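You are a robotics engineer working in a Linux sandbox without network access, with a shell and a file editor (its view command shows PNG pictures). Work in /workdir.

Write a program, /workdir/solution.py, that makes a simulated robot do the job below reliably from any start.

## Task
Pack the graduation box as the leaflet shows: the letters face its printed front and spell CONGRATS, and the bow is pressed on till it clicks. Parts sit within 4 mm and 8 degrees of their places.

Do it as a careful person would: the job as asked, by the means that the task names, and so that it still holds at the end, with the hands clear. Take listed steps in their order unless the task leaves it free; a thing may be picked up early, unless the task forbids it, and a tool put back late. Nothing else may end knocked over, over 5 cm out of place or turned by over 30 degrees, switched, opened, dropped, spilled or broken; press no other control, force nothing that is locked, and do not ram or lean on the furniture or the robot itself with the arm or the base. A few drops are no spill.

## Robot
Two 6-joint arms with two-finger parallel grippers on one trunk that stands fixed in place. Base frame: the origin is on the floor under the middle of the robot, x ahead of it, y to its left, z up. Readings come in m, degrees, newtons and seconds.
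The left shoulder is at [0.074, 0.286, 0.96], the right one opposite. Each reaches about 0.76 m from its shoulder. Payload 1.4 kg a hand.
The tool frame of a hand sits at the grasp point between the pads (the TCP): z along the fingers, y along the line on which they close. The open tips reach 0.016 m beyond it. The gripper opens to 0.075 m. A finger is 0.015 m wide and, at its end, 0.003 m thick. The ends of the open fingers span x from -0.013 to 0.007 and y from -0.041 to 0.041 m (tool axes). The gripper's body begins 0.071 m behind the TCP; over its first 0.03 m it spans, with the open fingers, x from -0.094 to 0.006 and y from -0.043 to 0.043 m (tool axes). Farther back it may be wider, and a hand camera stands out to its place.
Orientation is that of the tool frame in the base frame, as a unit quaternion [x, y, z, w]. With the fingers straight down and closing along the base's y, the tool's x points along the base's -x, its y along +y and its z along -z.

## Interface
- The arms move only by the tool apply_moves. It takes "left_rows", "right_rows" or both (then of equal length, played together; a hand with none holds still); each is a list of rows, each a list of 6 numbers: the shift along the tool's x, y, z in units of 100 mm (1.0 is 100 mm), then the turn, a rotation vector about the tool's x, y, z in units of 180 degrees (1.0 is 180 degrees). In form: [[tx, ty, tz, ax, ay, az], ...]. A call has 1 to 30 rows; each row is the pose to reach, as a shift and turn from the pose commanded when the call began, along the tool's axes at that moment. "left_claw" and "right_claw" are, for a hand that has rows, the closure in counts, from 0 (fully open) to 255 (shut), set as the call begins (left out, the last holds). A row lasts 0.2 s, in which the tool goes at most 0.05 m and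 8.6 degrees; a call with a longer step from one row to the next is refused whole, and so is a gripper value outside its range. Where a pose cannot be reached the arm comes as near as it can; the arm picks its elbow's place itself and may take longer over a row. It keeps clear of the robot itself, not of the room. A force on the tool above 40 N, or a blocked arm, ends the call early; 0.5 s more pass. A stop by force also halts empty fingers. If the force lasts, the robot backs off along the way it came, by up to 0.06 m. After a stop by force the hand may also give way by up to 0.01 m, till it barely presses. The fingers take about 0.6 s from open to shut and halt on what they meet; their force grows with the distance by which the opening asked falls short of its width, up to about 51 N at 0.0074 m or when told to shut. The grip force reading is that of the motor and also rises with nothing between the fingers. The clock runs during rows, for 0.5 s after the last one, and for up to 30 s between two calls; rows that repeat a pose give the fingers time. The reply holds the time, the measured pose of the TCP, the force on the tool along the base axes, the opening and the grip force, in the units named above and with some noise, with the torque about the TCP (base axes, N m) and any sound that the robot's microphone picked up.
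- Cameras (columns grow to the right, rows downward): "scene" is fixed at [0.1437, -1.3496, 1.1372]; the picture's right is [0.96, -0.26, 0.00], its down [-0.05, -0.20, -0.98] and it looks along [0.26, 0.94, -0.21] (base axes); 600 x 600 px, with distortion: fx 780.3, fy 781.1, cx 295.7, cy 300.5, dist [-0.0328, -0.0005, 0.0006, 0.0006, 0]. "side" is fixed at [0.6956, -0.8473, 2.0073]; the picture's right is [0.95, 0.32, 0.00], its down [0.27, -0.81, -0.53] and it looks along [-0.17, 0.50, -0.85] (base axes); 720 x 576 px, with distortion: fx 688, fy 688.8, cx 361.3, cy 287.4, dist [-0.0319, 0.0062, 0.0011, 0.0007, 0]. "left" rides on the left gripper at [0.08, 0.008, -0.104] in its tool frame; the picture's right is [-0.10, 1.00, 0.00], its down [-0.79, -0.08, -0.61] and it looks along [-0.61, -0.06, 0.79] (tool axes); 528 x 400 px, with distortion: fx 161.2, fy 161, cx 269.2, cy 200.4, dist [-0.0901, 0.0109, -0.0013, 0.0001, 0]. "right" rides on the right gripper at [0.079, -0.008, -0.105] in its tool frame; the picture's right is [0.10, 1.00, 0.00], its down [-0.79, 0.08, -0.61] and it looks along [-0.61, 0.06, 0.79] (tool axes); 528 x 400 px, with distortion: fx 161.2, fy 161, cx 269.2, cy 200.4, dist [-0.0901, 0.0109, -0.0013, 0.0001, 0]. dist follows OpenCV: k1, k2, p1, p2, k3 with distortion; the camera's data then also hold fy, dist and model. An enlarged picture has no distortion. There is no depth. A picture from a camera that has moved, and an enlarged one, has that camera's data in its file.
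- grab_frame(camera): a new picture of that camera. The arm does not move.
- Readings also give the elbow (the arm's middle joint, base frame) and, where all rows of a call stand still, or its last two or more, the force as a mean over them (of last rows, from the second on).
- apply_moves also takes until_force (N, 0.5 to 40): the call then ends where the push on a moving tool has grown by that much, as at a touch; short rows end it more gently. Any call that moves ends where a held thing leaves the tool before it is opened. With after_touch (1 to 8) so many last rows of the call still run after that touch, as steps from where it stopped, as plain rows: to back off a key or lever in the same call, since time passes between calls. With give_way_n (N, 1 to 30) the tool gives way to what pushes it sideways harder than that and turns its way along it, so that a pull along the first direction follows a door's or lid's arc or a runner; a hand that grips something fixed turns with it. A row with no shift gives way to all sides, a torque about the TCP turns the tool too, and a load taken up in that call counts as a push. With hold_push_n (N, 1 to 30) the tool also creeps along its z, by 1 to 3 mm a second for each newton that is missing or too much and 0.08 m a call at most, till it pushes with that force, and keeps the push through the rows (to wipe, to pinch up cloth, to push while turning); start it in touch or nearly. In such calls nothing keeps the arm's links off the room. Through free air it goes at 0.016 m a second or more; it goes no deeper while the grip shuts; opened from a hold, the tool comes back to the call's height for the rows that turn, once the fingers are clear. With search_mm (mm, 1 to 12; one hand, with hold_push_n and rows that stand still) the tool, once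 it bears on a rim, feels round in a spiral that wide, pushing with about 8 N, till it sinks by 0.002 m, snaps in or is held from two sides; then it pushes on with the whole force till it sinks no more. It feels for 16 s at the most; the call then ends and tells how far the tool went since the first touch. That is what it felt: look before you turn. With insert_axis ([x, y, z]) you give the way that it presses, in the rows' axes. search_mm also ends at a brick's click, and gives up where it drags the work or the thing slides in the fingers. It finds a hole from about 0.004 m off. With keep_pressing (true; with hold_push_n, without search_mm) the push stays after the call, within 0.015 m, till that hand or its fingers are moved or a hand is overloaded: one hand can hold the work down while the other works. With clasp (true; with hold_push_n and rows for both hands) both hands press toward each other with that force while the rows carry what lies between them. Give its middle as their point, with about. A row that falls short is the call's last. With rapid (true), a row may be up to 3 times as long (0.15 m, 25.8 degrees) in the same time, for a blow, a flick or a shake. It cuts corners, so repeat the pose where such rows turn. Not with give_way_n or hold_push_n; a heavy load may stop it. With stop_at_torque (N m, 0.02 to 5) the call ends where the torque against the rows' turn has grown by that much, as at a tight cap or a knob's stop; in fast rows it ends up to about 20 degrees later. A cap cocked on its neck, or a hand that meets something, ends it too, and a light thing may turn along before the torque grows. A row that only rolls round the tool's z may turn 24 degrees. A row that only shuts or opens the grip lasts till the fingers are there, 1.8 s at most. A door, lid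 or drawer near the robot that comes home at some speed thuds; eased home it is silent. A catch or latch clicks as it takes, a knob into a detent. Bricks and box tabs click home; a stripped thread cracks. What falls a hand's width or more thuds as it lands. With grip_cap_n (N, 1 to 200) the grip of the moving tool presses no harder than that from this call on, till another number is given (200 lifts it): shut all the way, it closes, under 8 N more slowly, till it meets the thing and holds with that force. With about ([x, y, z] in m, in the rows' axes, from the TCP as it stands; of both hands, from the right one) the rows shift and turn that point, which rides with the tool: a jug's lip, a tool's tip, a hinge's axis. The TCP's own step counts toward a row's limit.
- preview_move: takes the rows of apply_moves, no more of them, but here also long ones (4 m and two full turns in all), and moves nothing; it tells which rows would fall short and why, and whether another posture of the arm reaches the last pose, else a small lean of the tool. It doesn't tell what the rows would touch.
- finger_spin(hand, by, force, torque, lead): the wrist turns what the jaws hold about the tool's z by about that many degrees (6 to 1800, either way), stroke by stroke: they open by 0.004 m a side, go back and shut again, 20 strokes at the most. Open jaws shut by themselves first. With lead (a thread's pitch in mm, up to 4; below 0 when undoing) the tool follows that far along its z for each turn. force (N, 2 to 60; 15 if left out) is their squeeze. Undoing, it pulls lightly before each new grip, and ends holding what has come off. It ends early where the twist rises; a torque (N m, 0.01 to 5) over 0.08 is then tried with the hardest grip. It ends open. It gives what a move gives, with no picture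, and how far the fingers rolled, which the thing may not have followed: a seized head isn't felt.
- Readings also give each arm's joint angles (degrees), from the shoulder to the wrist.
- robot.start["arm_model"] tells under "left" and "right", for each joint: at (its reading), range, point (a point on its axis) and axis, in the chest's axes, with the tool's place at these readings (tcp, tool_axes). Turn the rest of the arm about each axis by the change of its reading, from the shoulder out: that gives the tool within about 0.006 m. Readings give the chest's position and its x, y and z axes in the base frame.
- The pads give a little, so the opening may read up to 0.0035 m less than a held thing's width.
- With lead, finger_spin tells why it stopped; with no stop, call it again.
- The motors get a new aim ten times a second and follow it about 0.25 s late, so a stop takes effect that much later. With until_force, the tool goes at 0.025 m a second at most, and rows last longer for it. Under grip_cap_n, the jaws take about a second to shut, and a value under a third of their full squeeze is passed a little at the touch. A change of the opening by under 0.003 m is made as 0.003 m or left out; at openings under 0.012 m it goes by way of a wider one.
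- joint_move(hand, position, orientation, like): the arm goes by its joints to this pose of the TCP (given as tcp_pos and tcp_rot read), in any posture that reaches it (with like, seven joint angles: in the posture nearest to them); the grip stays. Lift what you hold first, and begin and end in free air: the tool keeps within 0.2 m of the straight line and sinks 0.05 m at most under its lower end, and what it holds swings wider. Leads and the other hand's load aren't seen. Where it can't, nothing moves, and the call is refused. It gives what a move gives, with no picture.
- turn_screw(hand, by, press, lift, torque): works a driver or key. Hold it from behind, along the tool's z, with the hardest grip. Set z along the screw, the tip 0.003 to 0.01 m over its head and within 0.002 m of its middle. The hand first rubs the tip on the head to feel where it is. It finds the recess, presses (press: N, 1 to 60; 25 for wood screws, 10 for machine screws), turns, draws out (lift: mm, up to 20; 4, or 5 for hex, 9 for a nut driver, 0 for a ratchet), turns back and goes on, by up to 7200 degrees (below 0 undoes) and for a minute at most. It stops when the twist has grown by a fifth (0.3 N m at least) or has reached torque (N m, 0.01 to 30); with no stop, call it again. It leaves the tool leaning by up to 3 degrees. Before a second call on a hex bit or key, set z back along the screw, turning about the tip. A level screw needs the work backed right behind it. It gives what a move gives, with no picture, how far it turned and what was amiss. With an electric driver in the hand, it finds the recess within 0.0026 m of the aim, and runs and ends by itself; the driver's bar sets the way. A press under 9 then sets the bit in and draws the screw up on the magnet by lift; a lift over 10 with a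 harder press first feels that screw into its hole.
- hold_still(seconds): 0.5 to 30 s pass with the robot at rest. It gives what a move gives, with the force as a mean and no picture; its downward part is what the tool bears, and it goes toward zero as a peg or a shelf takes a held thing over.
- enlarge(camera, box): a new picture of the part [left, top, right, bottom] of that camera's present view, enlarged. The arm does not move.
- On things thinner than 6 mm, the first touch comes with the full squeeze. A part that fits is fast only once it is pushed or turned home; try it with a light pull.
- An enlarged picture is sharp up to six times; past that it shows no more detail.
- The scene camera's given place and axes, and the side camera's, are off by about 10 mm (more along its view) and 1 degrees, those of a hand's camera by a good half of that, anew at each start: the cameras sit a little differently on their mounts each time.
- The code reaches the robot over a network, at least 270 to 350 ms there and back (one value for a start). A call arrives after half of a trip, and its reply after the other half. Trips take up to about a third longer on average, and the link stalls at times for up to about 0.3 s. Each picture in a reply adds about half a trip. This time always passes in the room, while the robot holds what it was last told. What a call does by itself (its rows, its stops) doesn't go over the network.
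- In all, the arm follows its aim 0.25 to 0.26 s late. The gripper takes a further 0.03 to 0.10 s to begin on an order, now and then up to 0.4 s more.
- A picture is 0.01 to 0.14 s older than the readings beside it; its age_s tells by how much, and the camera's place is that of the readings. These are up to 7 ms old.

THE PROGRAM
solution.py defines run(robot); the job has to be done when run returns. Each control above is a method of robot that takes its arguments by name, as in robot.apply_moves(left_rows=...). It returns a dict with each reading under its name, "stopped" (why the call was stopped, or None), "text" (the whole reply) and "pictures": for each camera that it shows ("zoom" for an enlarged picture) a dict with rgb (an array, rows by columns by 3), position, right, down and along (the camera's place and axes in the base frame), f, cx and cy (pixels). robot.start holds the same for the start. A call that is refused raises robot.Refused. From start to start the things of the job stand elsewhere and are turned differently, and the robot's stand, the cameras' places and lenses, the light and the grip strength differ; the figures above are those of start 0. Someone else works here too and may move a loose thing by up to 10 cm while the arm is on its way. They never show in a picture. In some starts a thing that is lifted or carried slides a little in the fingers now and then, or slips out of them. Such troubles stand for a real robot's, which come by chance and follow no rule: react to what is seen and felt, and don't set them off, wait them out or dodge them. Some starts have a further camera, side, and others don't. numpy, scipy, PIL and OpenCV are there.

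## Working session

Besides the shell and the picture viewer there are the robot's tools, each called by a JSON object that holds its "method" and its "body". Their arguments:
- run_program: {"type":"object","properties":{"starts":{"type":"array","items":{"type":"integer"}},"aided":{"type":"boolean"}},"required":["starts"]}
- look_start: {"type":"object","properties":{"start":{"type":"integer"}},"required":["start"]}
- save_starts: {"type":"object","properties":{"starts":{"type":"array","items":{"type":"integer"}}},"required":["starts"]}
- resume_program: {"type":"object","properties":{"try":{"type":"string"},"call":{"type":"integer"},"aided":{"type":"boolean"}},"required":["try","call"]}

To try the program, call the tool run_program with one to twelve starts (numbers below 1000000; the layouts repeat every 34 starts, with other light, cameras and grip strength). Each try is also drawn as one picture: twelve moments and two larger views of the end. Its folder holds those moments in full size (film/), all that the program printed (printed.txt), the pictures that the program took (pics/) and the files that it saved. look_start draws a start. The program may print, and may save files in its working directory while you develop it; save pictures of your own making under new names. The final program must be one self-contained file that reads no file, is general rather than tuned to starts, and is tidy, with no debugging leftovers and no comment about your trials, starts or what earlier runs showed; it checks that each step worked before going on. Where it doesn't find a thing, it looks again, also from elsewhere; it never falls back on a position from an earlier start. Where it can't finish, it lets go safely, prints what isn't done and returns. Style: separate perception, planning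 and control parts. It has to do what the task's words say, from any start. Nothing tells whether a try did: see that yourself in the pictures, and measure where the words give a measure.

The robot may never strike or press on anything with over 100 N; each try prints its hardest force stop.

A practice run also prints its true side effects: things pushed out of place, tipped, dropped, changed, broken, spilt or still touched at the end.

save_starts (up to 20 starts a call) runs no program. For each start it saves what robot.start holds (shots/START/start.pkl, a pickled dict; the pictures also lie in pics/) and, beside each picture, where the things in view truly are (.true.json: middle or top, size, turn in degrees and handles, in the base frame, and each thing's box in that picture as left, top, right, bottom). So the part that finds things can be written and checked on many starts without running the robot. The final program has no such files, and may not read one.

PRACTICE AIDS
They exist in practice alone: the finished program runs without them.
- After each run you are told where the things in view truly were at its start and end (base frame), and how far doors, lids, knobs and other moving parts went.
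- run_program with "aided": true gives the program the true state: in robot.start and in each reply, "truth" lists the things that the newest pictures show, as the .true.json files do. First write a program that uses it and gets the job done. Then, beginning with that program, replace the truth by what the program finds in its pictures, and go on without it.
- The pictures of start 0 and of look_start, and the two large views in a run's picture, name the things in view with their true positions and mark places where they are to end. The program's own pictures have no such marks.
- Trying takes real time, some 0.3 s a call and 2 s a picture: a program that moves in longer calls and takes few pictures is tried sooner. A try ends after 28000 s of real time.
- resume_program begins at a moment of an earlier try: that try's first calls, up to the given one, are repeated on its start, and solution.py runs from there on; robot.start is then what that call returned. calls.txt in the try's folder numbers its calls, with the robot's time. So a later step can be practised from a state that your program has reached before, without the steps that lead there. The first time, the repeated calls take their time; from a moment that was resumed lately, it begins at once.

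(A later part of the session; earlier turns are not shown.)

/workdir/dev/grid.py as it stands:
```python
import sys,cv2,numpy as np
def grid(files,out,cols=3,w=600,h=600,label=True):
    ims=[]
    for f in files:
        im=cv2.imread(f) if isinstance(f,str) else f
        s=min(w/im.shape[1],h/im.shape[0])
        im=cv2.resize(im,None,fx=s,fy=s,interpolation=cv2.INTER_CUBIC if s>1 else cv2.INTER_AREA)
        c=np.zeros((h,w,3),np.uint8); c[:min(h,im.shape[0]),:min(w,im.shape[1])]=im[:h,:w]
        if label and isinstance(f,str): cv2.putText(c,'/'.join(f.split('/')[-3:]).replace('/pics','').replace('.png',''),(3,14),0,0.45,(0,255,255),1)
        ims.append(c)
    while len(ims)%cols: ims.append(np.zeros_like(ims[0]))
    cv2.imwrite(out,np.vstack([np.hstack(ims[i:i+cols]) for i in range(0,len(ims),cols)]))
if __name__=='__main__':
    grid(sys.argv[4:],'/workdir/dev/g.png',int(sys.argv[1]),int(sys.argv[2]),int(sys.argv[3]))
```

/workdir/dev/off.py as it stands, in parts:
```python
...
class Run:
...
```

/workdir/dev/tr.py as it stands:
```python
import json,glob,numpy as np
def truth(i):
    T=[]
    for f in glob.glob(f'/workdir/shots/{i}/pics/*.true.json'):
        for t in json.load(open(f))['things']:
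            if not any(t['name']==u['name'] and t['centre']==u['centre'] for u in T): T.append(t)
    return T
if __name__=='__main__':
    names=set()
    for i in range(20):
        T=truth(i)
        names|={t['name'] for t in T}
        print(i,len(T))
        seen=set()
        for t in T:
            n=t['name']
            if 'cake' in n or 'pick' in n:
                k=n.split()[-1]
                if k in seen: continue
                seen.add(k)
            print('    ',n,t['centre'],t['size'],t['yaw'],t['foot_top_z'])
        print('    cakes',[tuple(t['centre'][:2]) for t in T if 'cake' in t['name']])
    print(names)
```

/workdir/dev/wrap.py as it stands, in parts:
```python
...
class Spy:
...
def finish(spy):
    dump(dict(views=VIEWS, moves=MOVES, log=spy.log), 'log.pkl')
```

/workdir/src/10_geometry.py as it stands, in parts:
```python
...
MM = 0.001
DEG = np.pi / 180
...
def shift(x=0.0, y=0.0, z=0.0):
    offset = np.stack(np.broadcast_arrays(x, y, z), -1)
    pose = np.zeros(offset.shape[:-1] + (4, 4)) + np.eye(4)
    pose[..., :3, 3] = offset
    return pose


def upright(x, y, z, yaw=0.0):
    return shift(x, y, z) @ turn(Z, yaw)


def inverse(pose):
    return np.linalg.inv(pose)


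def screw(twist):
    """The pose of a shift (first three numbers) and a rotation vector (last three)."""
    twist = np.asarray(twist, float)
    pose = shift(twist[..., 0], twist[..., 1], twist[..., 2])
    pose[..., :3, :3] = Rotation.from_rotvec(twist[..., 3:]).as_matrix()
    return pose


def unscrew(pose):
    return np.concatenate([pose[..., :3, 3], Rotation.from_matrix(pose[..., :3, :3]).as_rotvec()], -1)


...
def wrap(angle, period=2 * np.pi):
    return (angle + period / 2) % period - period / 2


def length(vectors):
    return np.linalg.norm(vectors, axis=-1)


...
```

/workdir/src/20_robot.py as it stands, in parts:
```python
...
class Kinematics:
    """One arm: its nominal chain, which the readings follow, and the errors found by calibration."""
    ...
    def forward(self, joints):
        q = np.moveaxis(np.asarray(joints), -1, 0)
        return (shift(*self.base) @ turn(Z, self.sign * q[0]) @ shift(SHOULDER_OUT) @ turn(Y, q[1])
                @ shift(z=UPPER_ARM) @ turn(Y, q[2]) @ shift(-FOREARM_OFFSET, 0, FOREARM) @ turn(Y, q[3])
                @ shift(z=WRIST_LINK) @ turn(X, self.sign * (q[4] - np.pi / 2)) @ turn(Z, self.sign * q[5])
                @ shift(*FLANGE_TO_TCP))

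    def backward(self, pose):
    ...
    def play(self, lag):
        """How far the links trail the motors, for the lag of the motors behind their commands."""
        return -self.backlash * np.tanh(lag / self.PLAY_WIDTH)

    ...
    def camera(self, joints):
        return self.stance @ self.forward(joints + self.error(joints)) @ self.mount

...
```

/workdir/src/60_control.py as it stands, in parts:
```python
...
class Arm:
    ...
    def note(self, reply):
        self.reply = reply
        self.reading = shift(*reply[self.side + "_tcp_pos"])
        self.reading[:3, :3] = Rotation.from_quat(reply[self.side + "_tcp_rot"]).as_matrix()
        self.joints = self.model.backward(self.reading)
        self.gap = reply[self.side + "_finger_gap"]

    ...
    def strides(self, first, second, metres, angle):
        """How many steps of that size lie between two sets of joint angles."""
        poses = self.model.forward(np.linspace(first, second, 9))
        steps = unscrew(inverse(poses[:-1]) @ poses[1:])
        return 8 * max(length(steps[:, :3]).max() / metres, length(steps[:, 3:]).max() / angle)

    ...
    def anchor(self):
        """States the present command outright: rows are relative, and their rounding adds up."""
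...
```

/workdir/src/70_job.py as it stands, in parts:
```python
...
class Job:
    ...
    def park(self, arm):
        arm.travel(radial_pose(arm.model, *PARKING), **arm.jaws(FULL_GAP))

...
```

```bash
cd /workdir && cat src/40_calibration.py src/50_planning.py src/60_control.py src/70_job.py
```

```text
# ======================================================================================
# Perception: calibration of both arms on the box
# ======================================================================================

def calibrate_fingers(model, views):
    """Finds the camera's true place on the hand from the outline of the fingers."""
    for view in views:
        view.pose = model.camera_in_hand
    reaches = np.array([14, 10, 7, 5, 3, 2, 1, 1]) * MM
    fit = fit_shape(views, Fingers(), np.eye(4), [8 * MM] * 3 + [0.5 * DEG] * 3, reaches)
    if fit.support > 0.5:
        model.camera_in_hand = inverse(fit.pose) @ model.camera_in_hand
    return fit.support > 0.5


class Calibration:
    """Joint errors, camera mounts, table height and the kit's scale, from many views of the box."""

    SPREAD = np.r_[[3 * DEG] * 6, [0.1 * DEG] * 2, [6 * MM] * 3, [0.7 * DEG] * 3]
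    SLACK = np.r_[[0.8 * MM] * 3, [0.15 * DEG] * 3]

    def __init__(self, models, table):
        self.models = models
        self.mounts = {side: model.mount for side, model in models.items()}
        self.sights = []
        self.first_table = table
        self.values = np.r_[0, 0, table, 0, 0.97, np.zeros(14 * len(models))]

    @property
    def box(self):
        return upright(*self.values[:4])

    @property
    def scale(self):
        return self.values[4]

    def sight(self, side, view):
        """Looks for the box in one more view and refines everything. Returns whether it was found."""
        shape, table = Box(self.scale), self.values[2]
        guess = self.box
        if not any(sight[0] == side for sight in self.sights):
            plan = plan_map([view], "navy", table + 12 * MM)
            score, x, y, yaw = plan_peaks(plan, shape.pattern, 0.19, np.arange(0, 180, 5) * DEG, 1, 0)[0]
            if score < 0.4:
                return False
            guess = upright(x, y, table, self.values[3] + wrap(yaw - self.values[3], np.pi))
        reaches = np.array([30, 20, 14, 9, 5, 3, 2, 1]) * MM
        fit = fit_shape([view], shape, guess, [0.03] * 3 + [5 * DEG] * 3, reaches)
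        if fit.support < 0.7:
            return False
        if not self.sights:
            self.values[[0, 1, 3]] = *origin(guess)[:2], heading(guess)
        lever = inverse(fit.pose) @ view.hand
        slack = unscrew(lever @ screw(np.diag(self.SLACK)) @ inverse(lever))
        covariance = np.linalg.inv(fit.information + np.eye(6)) + slack.T @ slack
        seen = inverse(view.pose) @ fit.pose
        seen[:3, 3] /= self.scale
        self.sights.append((side, view.joints, seen, np.linalg.cholesky(np.linalg.inv(covariance)).T))
        self.values = least_squares(self.misses, self.values, loss="soft_l1", f_scale=2, x_scale=0.01, max_nfev=15).x
        self.misses(self.values)
        return True

    def misses(self, values):
        misses = [[(values[2] - self.first_table) / 0.05, (values[4] - 0.97) / 0.05]]
        for (side, model), errors in zip(self.models.items(), values[5:].reshape(-1, 14)):
            model.offsets, model.flex, model.mount = errors[:6], errors[6:8], self.mounts[side] @ screw(errors[8:])
            misses.append(errors / self.SPREAD)
            sights = [sight[1:] for sight in self.sights if sight[0] == side]
            if sights:
                joints, seen, weights = map(np.array, zip(*sights))
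                expected = inverse(model.camera(joints)) @ upright(*values[:4])
                expected[:, :3, 3] /= values[4]
                misses.append(np.einsum("nij,nj->ni", weights, unscrew(inverse(seen) @ expected)).ravel())
        return np.concatenate(misses)


# ======================================================================================
# Planning
# ======================================================================================

def viewing_poses(model, target, table, count):
    """Poses that look at the target from as different joint angles as possible, in a short tour."""
    distance, tilt, swing, roll = lattice([0.24, 0.3, 0.36], np.arange(0, 50, 10) * DEG,
                                          np.arange(-45, 46, 15) * DEG, np.array([-25, 0, 25]) * DEG).T
    poses = tool_pose(np.zeros(3), model.azimuth(target) + swing, tilt) @ turn(Z, roll)
    aim = origin(model.camera_in_hand) + distance[:, None] * [-0.17, 0, 0.985]
    poses[:, :3, 3] = target - np.einsum("nij,nj->ni", poses[:, :3, :3], aim)
    cameras = origin(poses @ model.camera_in_hand)
    good = (model.margin(poses) > 3 * DEG) & (origin(poses)[:, 2] > table + 0.15) & (cameras[:, 2] > table + 0.18)
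    good &= (origin(poses)[:, 0] < target[0] + 0.02) & (length(origin(poses)[:, :2] - model.base[:2]) > 0.27)
    poses = poses[good]
    joints = model.joints(poses) * [2, 1, 1, 1, 1, 0.5]
    chosen = [np.argmin(length(joints - joints.mean(0)))]
    while len(chosen) < count:
        chosen.append(np.argmax(length(joints[:, None] - joints[chosen]).min(1)))
    tour = [chosen.pop(0)]
    while chosen:
        tour.append(chosen.pop(np.argmin(length(joints[chosen] - joints[tour[-1]]))))
    return poses[tour]


def radial_pose(model, outward, radius, height, tilt):
    """A pose in the arm's own plane; the angle counts from straight ahead towards the arm's side."""
    azimuth = -model.sign * outward * DEG
    point = model.base + [radius * np.cos(azimuth), radius * np.sin(azimuth), height]
    return tool_pose(point, azimuth, tilt * DEG)


PARKING = (35, 0.3, 0.03, 5)
FIRST_LOOKS = [(-32, 0.36, 0.06, 14), (-10, 0.36, 0.06, 14), (-50, 0.36, 0.06, 14)]
SURVEY = {"left": [(-0.08, -0.03), (-0.12, 0.2), (0.1, 0.16), (0.1, 0.42), (-0.12, 0.46)],
          "right": [(0.06, -0.02), (-0.12, -0.12), (0.12, -0.36), (-0.1, -0.4)]}


def overview_pose(model, target, distance=0.38):
    """The pose from which the target is seen best: steeply, clear of the fingers, from about that far."""
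    radius, height, tilt = lattice(np.arange(0.26, 0.56, 0.02), np.arange(0.17, 0.38, 0.02), np.arange(-10, 41, 4) * DEG).T
    azimuth = model.azimuth(target)
    points = np.c_[model.base[:2] + radius[:, None] * [np.cos(azimuth), np.sin(azimuth)], target[2] + height]
    poses = tool_pose(points, azimuth, tilt)
    cameras = poses @ model.camera_in_hand
    rays, seen = target - origin(cameras), carry(inverse(cameras), target)
    cost = (length(rays[:, :2]) / rays[:, 2]) ** 2 + 4 * (length(rays) / distance - 1) ** 2
    cost += 6 * (np.arctan2(seen[:, 1], seen[:, 2]) + 28 * DEG) ** 2
    allowed = (model.margin(poses) > 0) & (length(points[:, :2] - model.base[:2]) < max(0.3, length(target[:2] - model.base[:2]) - 0.05))
    return poses[np.argmin(np.where(allowed, cost, np.inf))]


# ======================================================================================
# Control
# ======================================================================================

class Friction:
    """How far a joint's command has to run ahead of the joint, refined from every free move."""

    LEAST_STEP = np.array([0.3, 0.7, 0.5, 0.9, 0.6, 0.6]) * DEG
    SCATTER = np.array([0.08, 0.25, 0.17, 0.25, 0.18, 0.25]) * DEG

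    def __init__(self):
        self.learned = np.zeros((2, 6))
        self.count = np.zeros((2, 6))

    def lead(self, joints, direction):
        band = np.array([0.3, 0.45 + 0.12 * abs(gravity_load(joints)[0]), 1.1, 1.3, 1.05, 1.05]) * DEG
        sag = np.array([0, -0.3, -0.3, 0, 0, 0]) * DEG
        back, forth = self.learned
        return sag + (forth + back) / 2 + direction * (band + (forth - back) / 2)

    def learn(self, direction, miss):
        for joint in np.flatnonzero(direction):
            index = (int(direction[joint] > 0), joint)
            self.count[index] += 1
            self.learned[index] += np.clip(miss[joint], -DEG, DEG) * max(1 / (self.count[index] + 1), 0.15)


class Arm:
    """Moves one arm along paths of joint angles and works its gripper."""

    SUBSETS = [list(joints) for size in range(1, 7) for joints in itertools.combinations(range(6), size)]

    def __init__(self, robot, side):
        self.robot, self.side = robot, side
        self.model = Kinematics(side, robot.start["chest position"])
        self.friction = Friction()
        self.note(robot.start)
        self.command = self.joints.copy()

    def note(self, reply):
        self.reply = reply
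        self.reading = shift(*reply[self.side + "_tcp_pos"])
        self.reading[:3, :3] = Rotation.from_quat(reply[self.side + "_tcp_rot"]).as_matrix()
        self.joints = self.model.backward(self.reading)
        self.gap = reply[self.side + "_finger_gap"]

    @property
    def pose(self):
        return self.model.hand(self.joints)

    def strides(self, first, second, metres, angle):
        """How many steps of that size lie between two sets of joint angles."""
        poses = self.model.forward(np.linspace(first, second, 9))
        steps = unscrew(inverse(poses[:-1]) @ poses[1:])
        return 8 * max(length(steps[:, :3]).max() / metres, length(steps[:, 3:]).max() / angle)

    def send(self, commands, **options):
        """Plays joint commands as rows. Returns why the robot stopped early, if it did."""
        rows = [self.command]
        for command in commands:
            count = int(self.strides(rows[-1], command, 0.046, 8 * DEG)) + 1
            rows += list(np.linspace(rows[-1], command, count + 1)[1:])
        for start in range(1, len(rows), 30):
            chunk = np.array(rows[start:start + 30])
            steps = unscrew(inverse(self.model.forward(self.command)) @ self.model.forward(chunk))
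            options[self.side + "_rows"] = (steps / ([0.1] * 3 + [np.pi] * 3)).tolist()
            self.note(self.robot.apply_moves(**options))
            if self.reply["stopped"]:
                self.command = self.joints + self.friction.lead(self.joints, 0)
                return self.reply["stopped"]
            self.command = chunk[-1]
        return None

    def anchor(self):
        """States the present command outright: rows are relative, and their rounding adds up."""
        pose = self.model.forward(self.command)
        try:
            self.note(self.robot.joint_move(hand=self.side, position=origin(pose).tolist(),
                                            orientation=Rotation.from_matrix(pose[:3, :3]).as_quat().tolist(),
                                            like=np.insert(self.command / DEG, 2, 0).tolist()))
        except self.robot.Refused:
            pass

    def follow(self, path, free=True, **options):
        """Drives the joints through the path, each command leading its joint by the friction."""
        commands, previous = [], self.joints
        direction, run = np.zeros(6), np.zeros(6)
        for joints in path:
            step = joints - previous
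            moving = np.abs(step) > 1e-5
            run = np.where(moving & (np.sign(step) != direction), 0, run) + np.abs(step)
            direction = np.where(moving, np.sign(step), direction)
            commands.append(joints + self.friction.lead(joints, direction))
            previous = joints
        stopped = self.send(commands + commands[-1:], **options)
        if free and not stopped:
            self.friction.learn(direction * (run > 1.5 * DEG), path[-1] - self.joints)
        return stopped

    def ramp_to(self, joints, stride):
        """A path from here to there that starts and ends gently."""
        count = int(1.4 * self.strides(self.joints, joints, stride, 6 * DEG)) + 2
        share = np.linspace(0, 1, count + 1)[1:, None]
        return self.joints + (joints - self.joints) * (share - 0.7 * np.sin(2 * np.pi * share) / (2 * np.pi))

    def travel(self, pose, stride=0.035, **options):
        return self.follow(self.ramp_to(self.model.joints(pose), stride), **options)

    def best_joints(self, pose, point, tolerance):
        """Joint angles near the pose in which each joint either stays or slips a full step."""
        goal = self.model.joints(pose)
        jacobian = self.model.jacobian(goal, point) / np.asarray(tolerance)[:, None]
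        rest = jacobian @ (goal - self.joints)
        best, lowest = self.joints, rest @ rest
        for subset in self.SUBSETS:
            columns = jacobian[:, subset]
            step = np.linalg.lstsq(columns, rest, rcond=None)[0]
            step = np.sign(step) * np.maximum(np.abs(step), Friction.LEAST_STEP[subset])
            cost = np.sum((rest - columns @ step) ** 2) + np.sum((columns * Friction.SCATTER[subset]) ** 2)
            if cost < lowest:
                best, lowest = self.joints.copy(), cost
                best[subset] += step
        return best

    def place(self, pose, point=(0, 0, 0), tolerance=(MM, MM, 2.5 * MM, DEG, DEG, DEG), stride=0.008, **options):
        """A short, exact move. The point is the place on the hand that matters."""
        joints = self.best_joints(pose, point, tolerance)
        if np.array_equal(joints, self.joints):
            return None
        return self.follow(self.ramp_to(joints, stride), **options)

    def jaws(self, gap):
        return {self.side + "_claw": int(np.clip(round(255 * (1 - gap / FULL_GAP)), 0, 255))}

    def open_to(self, gap):
        self.send([self.command] * 2, **self.jaws(gap))

    def grip(self, force):
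        self.send([self.command] * 2, grip_cap_n=force, **self.jaws(0))


# ======================================================================================
# The job
# ======================================================================================

class Job:
    def __init__(self, robot):
        self.arms = {side: Arm(robot, side) for side in ("left", "right")}
        self.eyes = {side: Eye(robot, arm) for side, arm in self.arms.items()}

    def park(self, arm):
        arm.travel(radial_pose(arm.model, *PARKING), **arm.jaws(FULL_GAP))

    def calibrate(self):
        for arm in self.arms.values():
            self.park(arm)
        calibration = Calibration({side: arm.model for side, arm in self.arms.items()}, self.arms["left"].model.base[2] - 0.22)
        self.views = []
        for side, arm in self.arms.items():
            eye = self.eyes[side]
            for look in FIRST_LOOKS:
                arm.travel(radial_pose(arm.model, *look))
                if calibration.sight(side, eye.look()):
                    break
            else:
                raise Trouble("the box was not found")
            target, fingers = origin(calibration.box), []
            for index, pose in enumerate(viewing_poses(arm.model, target, target[2], 9)):
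                arm.travel(pose, **arm.jaws((FULL_GAP, 0.03, 0.05)[index % 3]))
                view = eye.look_at(carry(calibration.box, rectangle(0.18, 0.12, 0)))
                calibration.sight(side, view) or print('no sight')
                if index % 2:
                    fingers.append(eye.look(Eye.FINGERS))
            calibrate_fingers(arm.model, fingers) or print('no fingers')
            arm.anchor()
            for x, y in SURVEY[side]:
                spot = np.array([target[0] + x, y, target[2]])
                arm.travel(overview_pose(arm.model, spot), **arm.jaws(FULL_GAP))
                self.views.append(eye.look_at(spot + circle(0.23, 0)))
            self.park(arm)
        self.calibration = calibration
```

```bash
cd /workdir && cat dev/wrap.py dev/off.py dev/t12.py dev/x1.py build.sh; ls runs/019_start0 runs/017_start0; cat runs/019_start0/printed.txt | head -30
```

```text
# ---------------- development wrapper ----------------
import pickle as _pk, time as _time, copy as _copy
class Spy:
    def __init__(s, robot):
        s._r = robot; s.start = robot.start; s.Refused = robot.Refused; s.n = 0; s.log = []
    def __getattr__(s, name):
        if name.startswith('__'): raise AttributeError(name)
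        def call(**kw):
            s.n += 1
            r = getattr(s._r, name)(**kw)
            e = {k: v for k, v in r.items() if k != 'pictures'}
            if r.get('pictures'): e['cam'] = {k: v for k, v in r['pictures']['zoom'].items() if k != 'rgb'}
            s.log.append((s.n, name, kw, e))
            if r.get('stopped'): print('  [%d] STOPPED %s' % (s.n, r['stopped']))
            return r
        return call
class _P(_pk.Pickler):
    def persistent_id(s, o): return 'robot' if isinstance(o, Spy) else None
    def reducer_override(s, o):
        if isinstance(o, type) and o.__name__ in globals() and globals()[o.__name__] is o and o.__module__ == Spy.__module__:
            return eval, ("__import__('builtins')._G['%s']" % o.__name__,)
        if isinstance(o, View):
            d = dict(o.__dict__); d['rgb'] = None; d['colours'] = {}
            return object.__new__, (View,), d
        return NotImplemented
import builtins as _b; _b._G = globals()
def dump(o, name):
    with open(name, 'wb') as f: _P(f).dump(o)
def undump(name, robot=None):
    u = type('U', (_pk.Unpickler,), dict(persistent_load=lambda s, p: robot))(open(name, 'rb')); return u.load()
VIEWS = []
_look = Eye.look
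def _look2(self, box=Eye.WIDE):
    v = _look(self, box); v.call = self.robot.n; v.side = self.arm.side; v.white = (np.median(self.tints, 0) * self.level).astype(np.float32)
    c = _copy.copy(v); c.rgb = None; c.colours = {}; VIEWS.append(c); return v
Eye.look = _look2
MOVES = []
_follow = Arm.follow
def _follow2(self, path, free=True, **o):
    q0 = self.joints; r = _follow(self, path, free, **o)
    MOVES.append(dict(call=self.robot.n, side=self.side, q0=q0, goal=np.array(path[-1]), q=self.joints, cmd=self.command, free=free, stopped=r)); return r
Arm.follow = _follow2
def finish(spy):
    dump(dict(views=VIEWS, moves=MOVES, log=spy.log), 'log.pkl')
# offline helpers: loads the current sources and a run's views
import glob,os,sys,numpy as np,cv2,copy,time
exec(''.join(open(f).read() for f in sorted(glob.glob('/workdir/src/[0-8]*.py')))+open('/workdir/dev/wrap.py').read())
sys.path.insert(0,'/workdir/dev')
from grid import grid
from tr import truth
np.set_printoptions(precision=3,suppress=True,linewidth=170)
def rundir(n,st): return '/workdir/runs/%03d_start%d'%(n,st)
class Run:
    def __init__(s,n,st):
        s.d=rundir(n,st); s.st=st; L=undump(s.d+'/log.pkl'); s.views={v.call:v for v in L['views']}; s.moves=L['moves']; s.log=L['log']; s.notes=L.get('notes')
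        s.files=sorted([f for f in glob.glob(s.d+'/pics/*_zoom.png')],key=lambda f:int(os.path.basename(f).split('_')[0]))
        s.files=dict(zip(sorted(s.views),s.files[-len(s.views):]))
        s.job=undump(s.d+'/job.pkl') if os.path.exists(s.d+'/job.pkl') else None
    def view(s,call,recal=False):
        v=copy.copy(s.views[call]); v.raw=cv2.imread(s.files[call])
        v.rgb=cv2.GaussianBlur(v.raw[...,::-1].astype(np.float32),(0,0),0.7)/v.white; v.colours={}
        if recal: m=s.job.arms[v.side].model; v.pose,v.hand=m.camera(v.joints),m.hand(v.joints)
        return v
def overlay(v,items,up=1.2,label=None):
    im=cv2.resize(v.raw,None,fx=up,fy=up,interpolation=cv2.INTER_CUBIC)
    for it in items:
        shape,pose=it[:2]; col=it[2] if len(it)>2 else (0,0,255)
        for p,n,c in (visible_contour(v,shape,pose,()) if hasattr(shape,'contour') else [(shape,0,0)]):
            for q in v.project(carry(pose,p))[0]:
                if abs(q).max()<3000: cv2.circle(im,tuple(np.round((q+0.5)*up*4-2).astype(int)),3,col,-1,cv2.LINE_AA,2)
    cv2.putText(im,label or '%d %s'%(v.call,v.side),(3,14),0,0.5,(0,255,255),1)
    return im
def show(ims,cols=3,w=634,h=479): grid(ims,'/workdir/dev/g.png',cols,w,h)
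from off import *
np.set_printoptions(precision=2,suppress=True,linewidth=190)
def sights(R):
    c=R.job.calibration; out={}
    for side,q,seen,W in c.sights:
        call=[k for k,v in R.views.items() if np.allclose(v.joints,q)][0]; mv=[k for k in R.moves if k['call']<call and k['side']==side][-1]
        out.setdefault(side,[]).append((q,mv['cmd']-q,seen,W))
    return {k:list(map(np.array,zip(*v))) for k,v in out.items()}
for n,st in [(17,15),(17,17),(17,0),(17,2),(17,9),(17,4),(16,12),(16,5)]:
    R=Run(n,st); c=R.job.calibration; D=sights(R); tb=[t for t in truth(st) if 'box' in t['name']][0]
    M={s:Kinematics(s,[0,0,.96]) for s in D}
    if st==5: D['left']=[a[:-1] for a in D['left']]
    pr=np.r_[np.array([.6,.6,.6,3.5,2.5,2.5])*DEG,[.08*DEG]*2,[6*MM]*3,[.5*DEG]*3,[.03]*3,.3*Kinematics.BACKLASH,[1*DEG]*2]
    def res(x,parts=False):
        r=[];p=[]
        for (s,m),e in zip(M.items(),x[5:].reshape(2,-1)):
            m.offsets,m.flex,m.mount,m.drift,m.backlash=e[:6],e[6:8],c.mounts[s]@screw(e[8:14]),e[14:17],m.BACKLASH+e[17:23]
            m.stance=shift(*m.base)@screw(np.r_[0,0,0,e[23:25],0])@shift(*-m.base)
            q,lag,seen,W=D[s]; E=inverse(m.camera(q+m.play(lag)))@upright(*x[:4]); E[:,:3,3]/=x[4]
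            r.append(np.einsum('nij,nj->ni',W,unscrew(inverse(seen)@E)).ravel()); p.append(e/pr)
        return r if parts else np.concatenate(r+p)
    x0=np.r_[c.values[:5],np.zeros(2*len(pr))]; t=time.time()
    x=least_squares(res,x0,x_scale=np.r_[[.01]*5,pr,pr],max_nfev=30).x; r=res(x,True)
    print(st,'rms',[round(float(np.sqrt(np.mean(a**2))),2) for a in r],'box err',(x[:3]-np.r_[tb['centre'][:2],tb['foot_top_z'][0]])/MM,round(wrap(x[3]-tb['yaw']*DEG,np.pi)/DEG,1),'scale',round(x[4]-tb['size'][0]/.278,4),round(time.time()-t,1))
    for s,e in zip(M,x[5:].reshape(2,-1)): print('    ',e[:6]/DEG,e[6:8]/DEG,'c',np.round(e[14:17]/MM),'tilt',e[23:]/DEG,'b1',round(M[s].backlash[0]/DEG,2),'F',np.round(unscrew(M[s].mount@inverse(R.job.arms[s].model.camera_in_hand))/([MM]*3+[DEG]*3),1))
def run(robot):
    spy = Spy(robot); t0 = _time.process_time()
    try:
        job = Job(spy); job.calibrate(); c = job.calibration
        m = c.misses(c.values); print('box', np.round(c.values[:5], 4), 'rms', np.round(np.sqrt(np.mean(m**2)), 2), 'max', np.round(abs(m).max(), 1), 'cpu', round(_time.process_time() - t0))
        dump(job, 'job.pkl')
    finally: finish(spy)
#!/bin/bash
# build.sh [experiment]: with an experiment file the development wrapper is added
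cd /workdir
if [ -n "$1" ]; then cat src/[0-8]*.py dev/wrap.py dev/$1.py > solution.py; else cat src/*.py > solution.py; fi
python3 -m py_compile solution.py
runs/017_start0:
calls.txt
film
film.png
job.pkl
log.pkl
pics
printed.txt
solution.py

runs/019_start0:
calls.txt
film
film.png
job.pkl
log.pkl
pics
printed.txt
solution.py
```

View /workdir/start0/pics/000_side.png

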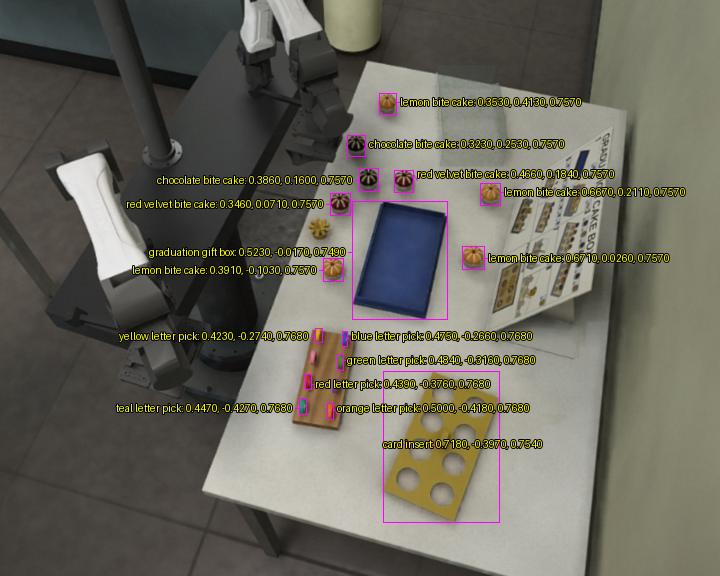

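```bash
cd /workdir/dev && cat > t13.py <<'EOF'
from off import *
np.set_printoptions(precision=2,suppress=True,linewidth=190)
def sights(R):
    c=R.job.calibration; out={}
    for side,q,seen,W in c.sights:
        call=[k for k,v in R.views.items() if np.allclose(v.joints,q)][0]; mv=[k for k in R.moves if k['call']<call and k['side']==side][-1]
        out.setdefault(side,[]).append((q,mv['cmd']-q,seen,W))
    return {k:list(map(np.array,zip(*v))) for k,v in out.items()}
rng=np.random.default_rng(0)
for n,st,s in [(17,15,'right'),(17,17,'left'),(17,17,'right'),(17,0,'right')]:
    R=Run(n,st); c=R.job.calibration; D=sights(R); tb=[t for t in truth(st) if 'box' in t['name']][0]
    m=Kinematics(s,[0,0,.96])
    pr=np.r_[np.array([.6,.6,.6,3.5,2.5,2.5])*DEG,[.08*DEG]*2,[6*MM]*3,[.5*DEG]*3,[.03]*3,.3*Kinematics.BACKLASH,[1*DEG]*2]
    box=upright(*tb['centre'][:2],tb['foot_top_z'][0],c.values[3]+wrap(tb['yaw']*DEG-c.values[3],np.pi))
    def res(x,parts=False):
        e=x[1:]
        m.offsets,m.flex,m.mount,m.drift,m.backlash=e[:6],e[6:8],c.mounts[s]@screw(e[8:14]),e[14:17],m.BACKLASH+e[17:23]
        m.stance=shift(*m.base)@screw(np.r_[0,0,0,e[23:25],0])@shift(*-m.base)
        q,lag,seen,W=D[s]; E=inverse(m.camera(q+m.play(lag)))@box; E[:,:3,3]/=x[0]
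        r=np.einsum('nij,nj->ni',W,unscrew(inverse(seen)@E))
        return r if parts else np.r_[r.ravel(),e/pr]
    best=None
    for k in range(6):
        x0=np.r_[c.values[4],rng.normal(size=25)*pr*(k>0)]
        o=least_squares(res,x0,x_scale=np.r_[.01,pr],max_nfev=40,loss='soft_l1')
        print(round(o.cost,1),end=' ')
        if best is None or o.cost<best.cost: best=o
    x=best.x; r=res(x,True); e=x[1:]
    print(st,s,'scale',round(x[0]-tb['size'][0]/.278,4),e[:6]/DEG,e[6:8]/DEG,'c',np.round(e[14:17]/MM),'tilt',e[23:]/DEG,'mount',e[8:11]/MM,e[11:14]/DEG)
    print(np.c_[D[s][0]/DEG,length(r),D[s][1]/DEG].round(1))
EOF
python3 t13.py
```

```text
25.0 106.9 99.6 108.2 110.7 103.2 15 right scale -0.0013 [ 0.4  -0.03 -0.25 -6.3   2.96  0.57] [ 0.11 -0.11] c [-33.   4.  10.] tilt [-0.02 -0.43] mount [-0.56 -9.13  7.34] [-0.69  0.01  0.05]
[[ 31.8  17.2  74.4  74.   87.8   0.5   2.    0.5   1.   -1.   -1.3   1.2   0.5]
 [ 33.   39.1  64.6  51.6  89.8   0.2   2.2   0.4   1.4  -1.   -1.5   1.2  -0.9]
 [ 26.1  52.2  34.9  74.8  72.3 -57.8   3.   -0.5   1.4  -0.8   1.3  -0.9  -0.9]
 [ 19.2  23.4  90.2  42.4  62.3 -59.4   3.   -0.7  -2.2   1.2  -2.   -1.1  -0.7]
 [ 21.4  35.3  80.1  34.2  72.5   6.3   1.7   0.5   1.4  -1.   -1.7   1.    0.8]
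 [ 36.2  21.   93.7  35.2 100.6  41.4   2.    0.5  -2.    0.9   1.5   1.1   1. ]
 [ 44.9  47.   59.7  50.  114.2  12.1   2.2   0.6   1.6  -1.2   1.3   1.4  -0.8]
 [ 47.8  44.   54.2  67.9 121.8  81.    1.8   0.4  -2.4  -0.9   1.4   1.1   0.8]
 [ 10.2  58.6  26.8  81.1  52.1 -34.1   3.   -0.7  -1.6  -0.1  -0.7  -1.3  -0.6]]
11.2 30.9 11.2 57.9 11.2 11.3 17 left scale -0.0016 [-0.28  0.5   0.35  2.2  -0.65  3.05] [0.04 0.03] c [11.  4.  2.] tilt [ 0.27 -0.85] mount [ 3.37 -9.9  19.14] [-0.19  0.15 -0.04]
[[ 31.8  17.1  74.4  73.9  90.3  -0.5   1.    0.5   1.1  -0.9  -1.1   0.8  -0.6]
 [ 32.   36.   60.9  50.8  91.1   0.8   0.3   0.6   1.6  -1.6  -1.3   1.1   0.9]
 [ 45.8  46.8  62.9  36.6 117.    9.6   1.    0.4   1.5   1.2  -1.4   1.1   0.7]
 [ 49.   42.5  56.9  56.6 124.6  79.    1.    0.5  -1.9  -1.9   1.7   1.1   0.7]
 [ 42.1  54.3  28.6  70.7 109.1  33.9   0.6  -0.6   1.7  -1.3   1.3  -1.1  -0.8]
 [ 18.2  43.   66.9  36.5  64.1 -13.8   1.   -0.6  -2.1   0.4  -0.8  -0.9  -0.9]
 [ 18.7  23.7  88.7  33.7  65.1 -63.6   1.6   0.4  -2.    0.7  -1.1   0.9  -0.7]
 [ 12.4  35.8  68.1  52.9  55.2 -85.3   1.3  -0.5   1.8  -2.1   1.7  -1.   -0.9]
 [ 10.5  53.6  34.9  69.6  54.2 -37.6   1.6  -0.5   1.6  -1.    1.2  -0.8   0.8]
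 [ 37.9  18.4  95.3  25.5 103.7  39.2   1.1   0.5  -1.7   0.6  -1.    1.1   0.8]]
26.4 88.2 88.2 26.4 26.4 26.4 17 right scale 0.0048 [ 0.78  0.16  0.16  4.78  1.74 -2.38] [ 0.1  -0.02] c [21. -1.  4.] tilt [-0.44 -0.71] mount [ 5.62 -9.76  3.94] [-0.67 -0.17 -0.35]
[[ 32.1  17.2  74.4  73.   90.3  -0.5   1.4   0.4   1.   -0.9  -0.2   0.7  -0.6]
 [ 29.6  34.7  63.1  47.6  88.2   2.9   1.   -0.4   1.7  -1.1  -1.1  -0.8   0.9]
 [ 35.7  38.7  56.2  55.9 105.7  61.2   0.9   0.5   1.9  -1.6   1.2   0.7   0.7]
 [ 43.2  42.9  67.4  33.4 114.3  14.5   3.4   0.4   1.7   0.4  -0.9   0.5  -0.8]
 [ 42.   24.3  88.7  30.  113.   63.2   1.5  -0.5  -2.1   0.7  -1.1  -0.9   0.8]
 [ 34.5  17.5  98.9  19.3  90.9 -18.6   2.   -0.3  -1.9   0.6  -1.   -0.7  -0.5]
 [ 17.7  24.1  88.4  31.   63.2 -57.1   1.3  -0.5   1.2  -0.9   1.1  -1.1  -0.8]
 [ 15.6  42.7  67.8  33.9  61.3  -8.6   1.5  -0.5   1.9  -1.7   1.4  -1.    1. ]
 [  8.7  55.9  33.6  67.   52.1 -32.    3.4  -0.3   2.2  -2.2   1.9  -0.9  -0.7]
 [ 50.   56.9  32.1  68.1 123.1  38.2   4.8   0.5   2.1  -2.    0.5   0.9   0.7]]
15.1 91.2 36.0 97.4 36.0 15.1 0 right scale -0.0061 [-0.54  0.32  0.51  2.97  0.05 -3.11] [0.01 0.05] c [11.  5.  4.] tilt [-0.36 -0.36] mount [-0.06 -5.65 -1.32] [-0.7   0.24  0.08]
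[[ 32.3  17.3  74.5  74.8  90.    1.9   2.3   0.2   1.   -1.    0.5   1.   -0.8]
 [ 32.7  27.3  85.4  33.8  90.5   3.5   0.4   0.2   1.4   1.3  -1.3   0.5   0.8]
 [ 17.   25.3  96.5  24.7  62.9  -9.4   1.2  -0.4  -1.9   0.9  -1.2  -1.2  -0.7]
 [ 11.2  18.4  97.   42.7  53.5 -81.4   1.   -0.4  -2.    0.8   0.6  -1.1  -0.8]
 [ 28.1   1.8 118.8  17.5  77.8 -36.8   0.8   0.5  -1.6   1.   -1.3   1.2   0.9]
 [ 38.8   3.9 115.3  19.6 102.8  44.6   0.8   0.4   1.2  -1.4   0.9   1.    1.2]
 [ 53.1  22.9  88.8  45.6 124.8  87.9   1.4   0.3   1.1  -0.9   0.7   0.9   0.8]
 [ 42.7  42.6  60.4  55.5 113.1  54.6   1.7  -0.3   1.5  -0.7   0.4  -0.8  -0.8]
 [ 41.3  55.   23.4  82.4 101.7  15.3   4.5  -0.3   1.4  -0.3   0.4  -0.8  -0.9]
 [ 27.6  39.   53.8  69.9  75.  -69.7   0.8  -0.4  -2.1   0.8  -1.2  -0.9  -0.8]]
```

```bash
cd /workdir && head -c 1500 runs/019_start0/calls.txt; echo; cat dev/x3.py; cat runs/019_start0/printed.txt | head; python3 - <<'EOF'
import sys; sys.path.insert(0,'dev')
from off import *
R=Run(19,0)
for n,name,kw,e in R.log[:3]:
    print(n,name,{k:(v if not isinstance(v,list) else v[-1]) for k,v in kw.items()}); print(e['text'][:900])
EOF
```

```text
1 5.1 s apply_moves
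2 8.2 s apply_moves
3 13.8 s apply_moves
4 14.9 s joint_move
5 16.3 s apply_moves
6 16.7 s enlarge
7 18.3 s apply_moves
8 18.6 s enlarge
9 20.2 s apply_moves
10 20.6 s enlarge
11 22.2 s apply_moves
12 22.6 s enlarge
13 24.2 s apply_moves
14 24.5 s enlarge
15 26.1 s apply_moves
16 26.5 s enlarge
17 28.1 s apply_moves
18 28.4 s enlarge
19 30.1 s apply_moves
20 30.4 s enlarge
21 32.0 s apply_moves
22 32.4 s enlarge
23 34.0 s apply_moves
24 34.3 s enlarge
25 35.9 s apply_moves
26 36.3 s enlarge
27 37.9 s apply_moves
28 38.2 s enlarge
29 39.9 s apply_moves
30 40.2 s enlarge
31 41.8 s apply_moves
32 42.2 s enlarge
33 43.8 s apply_moves
34 44.1 s enlarge
35 45.8 s apply_moves
36 46.1 s enlarge
37 47.7 s apply_moves
38 48.0 s enlarge
39 49.7 s apply_moves
40 50.0 s enlarge
41 51.6 s apply_moves
42 52.0 s enlarge
43 53.6 s apply_moves
44 53.9 s enlarge
45 55.8 s apply_moves
46 56.8 s joint_move
47 58.4 s apply_moves
48 58.8 s enlarge
49 60.4 s apply_moves
50 60.7 s enlarge
51 62.4 s apply_moves
52 62.7 s enlarge
53 64.3 s apply_moves
54 64.7 s enlarge
55 66.3 s apply_moves
56 66.6 s enlarge
57 68.3 s apply_moves
58 68.6 s enlarge
59 70.2 s apply_moves
60 70.5 s enlarge
61 72.2 s apply_moves
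62 72.5 s enlarge
63 74.1 s apply_moves
64 74.5 s enlarge
65 76.1 s apply_moves
66 76.4 s enlarge
67 78.1 s apply_moves
68 78.4 s enlarge
69 80.0 s apply_moves
70 80.3 s enlarge
71 82.0 s apply_moves
72 82.3 s enlarge
73 84.0 s apply_moves
74 84.3 s enlarge
75 85.9 s apply_moves
def run(robot):
    spy = Spy(robot)
    try:
        old = undump('/workdir/runs/017_start%d/job.pkl' % (17 if robot.start['left_tcp_pos'] == START17 else 0), spy)
        job = Job(spy); job.calibration = c = old.calibration
        for a in job.arms.values(): job.park(a)
        side = 'right'; arm = job.arms[side]; eye = job.eyes[side]; arm.model = m = old.arms[side].model
        q0 = np.array([33, 33, 68, 55, 90, 0]) * DEG; job.extra = []
        for j in range(6):
            arm.follow(arm.ramp_to(q0 - np.eye(6)[j] * 4 * DEG, .035)); arm.anchor()
            base = arm.joints + arm.friction.lead(arm.joints, 0); base[j] = q0[j]
            amp = (0.9, 2.6, 2.1, 2.4, 2.1, 2.1)[j]
            for a in amp * np.r_[1, np.linspace(.7, -1, 9), np.linspace(-.7, 1, 9), 0]:
                arm.send([base + np.eye(6)[j] * a * DEG] * 3); v = eye.look_at(carry(c.box, rectangle(0.17, 0.11, 0))); v.j = j; v.cmd = arm.command; job.extra.append(v)
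        job.park(arm); dump(job, 'job.pkl')
    finally: finish(spy)
START17 = [0.2642, 0.4574, 0.9939]
1 apply_moves {'left_claw': 0, 'left_rows': [-0.19229099300357932, 4.28070845503426, -0.4432750185211465, -0.005674972228949508, -0.017183761288013702, -0.19493386510262578]}
clock: 5.1
left_tcp_pos: [0.3047, 0.4713, 0.99]
left_tcp_rot: [-0.298, 0.954, 0.012, 0.041]
left_force: [2.8, 1.5, -0.2]
left_moment: [0.08, -0.02, 0.05]
left_finger_gap: 0.075
left_gripper_force: 0.0
left_joint angles: [-35.0, 11.0, 0.0, 89.6, 74.5, 89.9, -0.3]
left_elbow: [0.118, 0.3402, 1.219]
right_tcp_pos: [0.2147, -0.5106, 0.9853]
right_tcp_rot: [0.008, 1.0, -0.001, -0.009]
right_force: [-0.4, -0.2, -0.8]
right_moment: [-0.03, 0.01, 0.0]
right_finger_gap: 0.075
right_gripper_force: 0.0
right_joint angles: [-46.3, 4.5, 0.0, 98.9, 77.3, 90.8, -45.4]
right_elbow: [0.0879, -0.3292, 1.2229]
left joints allow a turn about the tool's z of: [120.0, -120.0]
chest position: [-0.0001, -0.0, 0.96]
chest axes: [[1.0, 0.0, 0.0], [0.0, 1.0, 0.0], [0.0, 0.0, 1.0]]
2 apply_moves {'right_claw': 0, 'right_rows': [-1.0286971787932693, 0.3801721084099441, -0.07225926944692262, 0.002670837985197338, -0.04358755784573576, 0.19305724051863687]}
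clock: 8.2
left_tcp_pos: [0.3048, 0.4713, 0.99]
left_tcp_rot: [-0.298, 0.954, 0.012, 0.041]
left_force: [1.5, 0.7, 1.2]
left_moment: [0.07, -0.02, 0.04]
left_finger_gap: 0.075
left_gripper_force: 0.0
left_joint angles: [-35.0, 11.0, 0.0, 89.6, 74.5, 89.9, -0.3]
left_elbow: [0.118, 0.3402, 1.219]
right_tcp_pos: [0.3066, -0.4736, 0.9919]
right_tcp_rot: [0.302, 0.952, -0.014, 0.049]
right_force: [-2.0, 0.6, -1.0]
right_moment: [0.01, 0.06, 0.02]
right_finger_gap: 0.075
right_gripper_force: 0.1
right_joint angles: [-35.2, 10.8, 0.0, 89.4, 74.0, 89.8, 0.0]
right_elbow: [0.1168, -0.34, 1.219]
right joints allow a turn about the tool's z of: [120.0, -120.0]
chest position: [-0.0001, -0.0, 0.96]
chest axes: [[1.0, 0.0, 0.0], [0.0, 1.0, 0.0], [0.0, 0.0, 1.0]]
3 apply_moves {'right_rows': [1.1031609788318197, 4.272823281053495, 0.3403951559179741, -0.08887485796807622, -0.08852794186384241, -0.34359876023487795]}
clock: 13.8
left_tcp_pos: [0.3048, 0.4712, 0.9901]
left_tcp_rot: [-0.298, 0.954, 0.012, 0.041]
left_force: [1.9, 1.8, 0.6]
left_moment: [0.05, -0.03, 0.04]
left_finger_gap: 0.075
left_gripper_force: 0.1
left_joint angles: [-35.0, 11.0, 0.0, 89.6, 74.6, 89.9, -0.3]
left_elbow: [0.118, 0.3402, 1.219]
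right_tcp_pos: [0.475, -0.0683, 0.9573]
right_tcp_rot: [-0.229, 0.95, 0.055, 0.205]
right_force: [-1.8, -0.9, -0.6]
right_moment: [-0.01, 0.06, -0.02]
right_finger_gap: 0.075
right_gripper_force: 0.2
right_joint angles: [29.1, 32.9, 0.0, 68.0, 54.6, 90.2, 1.9]
right_elbow: [0.2031, -0.221, 1.182]
right joints allow a turn about the tool's z of: [120.0, -120.0]
chest position: [-0.0001, -0.0, 0.96]
chest axes: [[1.0, 0.0, 0.0], [0.0, 1.0, 0.0], [0.0, 0.0, 1.0]]
```

```bash
cd /workdir && cat > dev/x4.py <<'EOF'
def run(robot):
    spy = Spy(robot); np.set_printoptions(precision=2, suppress=True, linewidth=150)
    try:
        job = Job(spy)
        for a in job.arms.values(): job.park(a)
        arm = job.arms['right']; m = arm.model; rng = np.random.default_rng(0)
        q0 = np.array([0, 15, 80, 70, 90, 0]) * DEG
        def go(q, digits):
            qs = np.linspace(arm.command, q, int(arm.strides(arm.command, q, 0.04, 7 * DEG)) + 2)[1:]
            qs = np.r_[qs, qs[-1:]]
            rows = unscrew(inverse(m.forward(arm.command)) @ m.forward(qs)) / ([0.1] * 3 + [np.pi] * 3)
            if digits: rows = np.round(rows, digits)
            arm.note(spy.apply_moves(right_rows=rows.tolist()))
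            arm.command = m.backward(m.forward(arm.command) @ screw(rows[-1] * ([0.1] * 3 + [np.pi] * 3)))
        def probe(digits):
            go(q0 - 6 * DEG, digits); go(q0, digits); return (arm.command - arm.joints) / DEG
        for digits in (0, 4, 3, 2):
            go(q0, 0); arm.anchor(); print(digits, 'before', probe(digits))
            for k in range(3):
                for i in range(12): go(q0 + rng.uniform(-1, 1, 6) * [20, 8, 8, 8, 20, 40] * DEG, digits if digits != 2 else 3)
                print('     after', probe(digits if digits != 2 else 3))
            if digits == 3: break
    finally: finish(spy)
EOF
./build.sh x4
```

```text
(no output)
```

{"method": "run_program", "body": {"starts": [0]}}

```text
start 0: the program ran to its end; ended at 304 s after 140 calls; force stops 0; side effects: none; picture: runs/020_start0/film.png
truly, at the start (base frame, m): graduation gift box middle [0.523, -0.017, 0.749], turned -85.0 degrees; card insert middle [0.718, -0.397, 0.754], turned 85.0 degrees; chocolate bite cake middle [0.323, 0.253, 0.757], turned 151.0 degrees; lemon bite cake middle [0.353, 0.413, 0.757], turned -170.0 degrees; red velvet bite cake middle [0.346, 0.071, 0.757], turned 27.0 degrees; lemon bite cake middle [0.671, 0.026, 0.757], turned -50.0 degrees; lemon bite cake middle [0.667, 0.211, 0.757], turned -75.0 degrees; red velvet bite cake middle [0.466, 0.184, 0.757], turned 36.0 degrees; lemon bite cake middle [0.391, -0.103, 0.757], turned 171.0 degrees; chocolate bite cake middle [0.386, 0.16, 0.757], turned 86.0 degrees; red letter pick middle [0.439, -0.376, 0.768], turned -81.0 degrees; orange letter pick middle [0.5, -0.418, 0.768], turned -81.0 degrees; yellow letter pick middle [0.423, -0.274, 0.768], turned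 -81.0 degrees; green letter pick middle [0.484, -0.316, 0.768], turned -81.0 degrees; teal letter pick middle [0.447, -0.427, 0.768], turned -81.0 degrees; blue letter pick middle [0.475, -0.266, 0.768], turned -81.0 degrees
truly, at the end (base frame, m): graduation gift box middle [0.523, -0.017, 0.749], turned -85.0 degrees; card insert middle [0.718, -0.397, 0.754], turned 85.0 degrees; chocolate bite cake middle [0.323, 0.253, 0.757], turned 151.0 degrees; lemon bite cake middle [0.353, 0.413, 0.757], turned -170.0 degrees; red velvet bite cake middle [0.346, 0.071, 0.757], turned 27.0 degrees; lemon bite cake middle [0.671, 0.026, 0.757], turned -50.0 degrees; lemon bite cake middle [0.667, 0.211, 0.757], turned -75.0 degrees; red velvet bite cake middle [0.466, 0.184, 0.757], turned 36.0 degrees; lemon bite cake middle [0.391, -0.103, 0.757], turned 171.0 degrees; chocolate bite cake middle [0.386, 0.16, 0.757], turned 86.0 degrees; red letter pick middle [0.439, -0.376, 0.768], turned -81.0 degrees; orange letter pick middle [0.5, -0.418, 0.768], turned -81.0 degrees; yellow letter pick middle [0.423, -0.274, 0.768], turned -81.0 degrees; green letter pick middle [0.484, -0.316, 0.768], turned -81.0 degrees; teal letter pick middle [0.447, -0.427, 0.768], turned -81.0 degrees; blue letter pick middle [0.475, -0.266, 0.768], turned -81.0 degrees
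0 before [0.3  1.06 0.24 1.52 1.35 0.9 ]
     after [0.33 0.94 0.14 1.74 1.36 0.93]
     after [0.32 1.4  0.   1.65 1.09 0.72]
     after [0.44 0.82 0.9  0.87 1.14 0.96]
4 before [0.2  0.41 1.91 0.38 1.01 1.09]
     after [0.11 1.13 0.11 1.47 0.81 0.56]
     after [0.16 1.09 0.28 1.47 0.96 0.72]
     after [0.3  1.37 0.31 1.04 1.23 0.82]
3 before [0.21 1.05 0.58 1.18 1.23 0.95]
     after [0.23 1.11 0.61 0.94 1.26 0.99]
     after [0.3  1.26 0.09 1.14 1.24 0.9 ]
     after [0.39 1.06 0.59 1.09 1.36 0.97]
```

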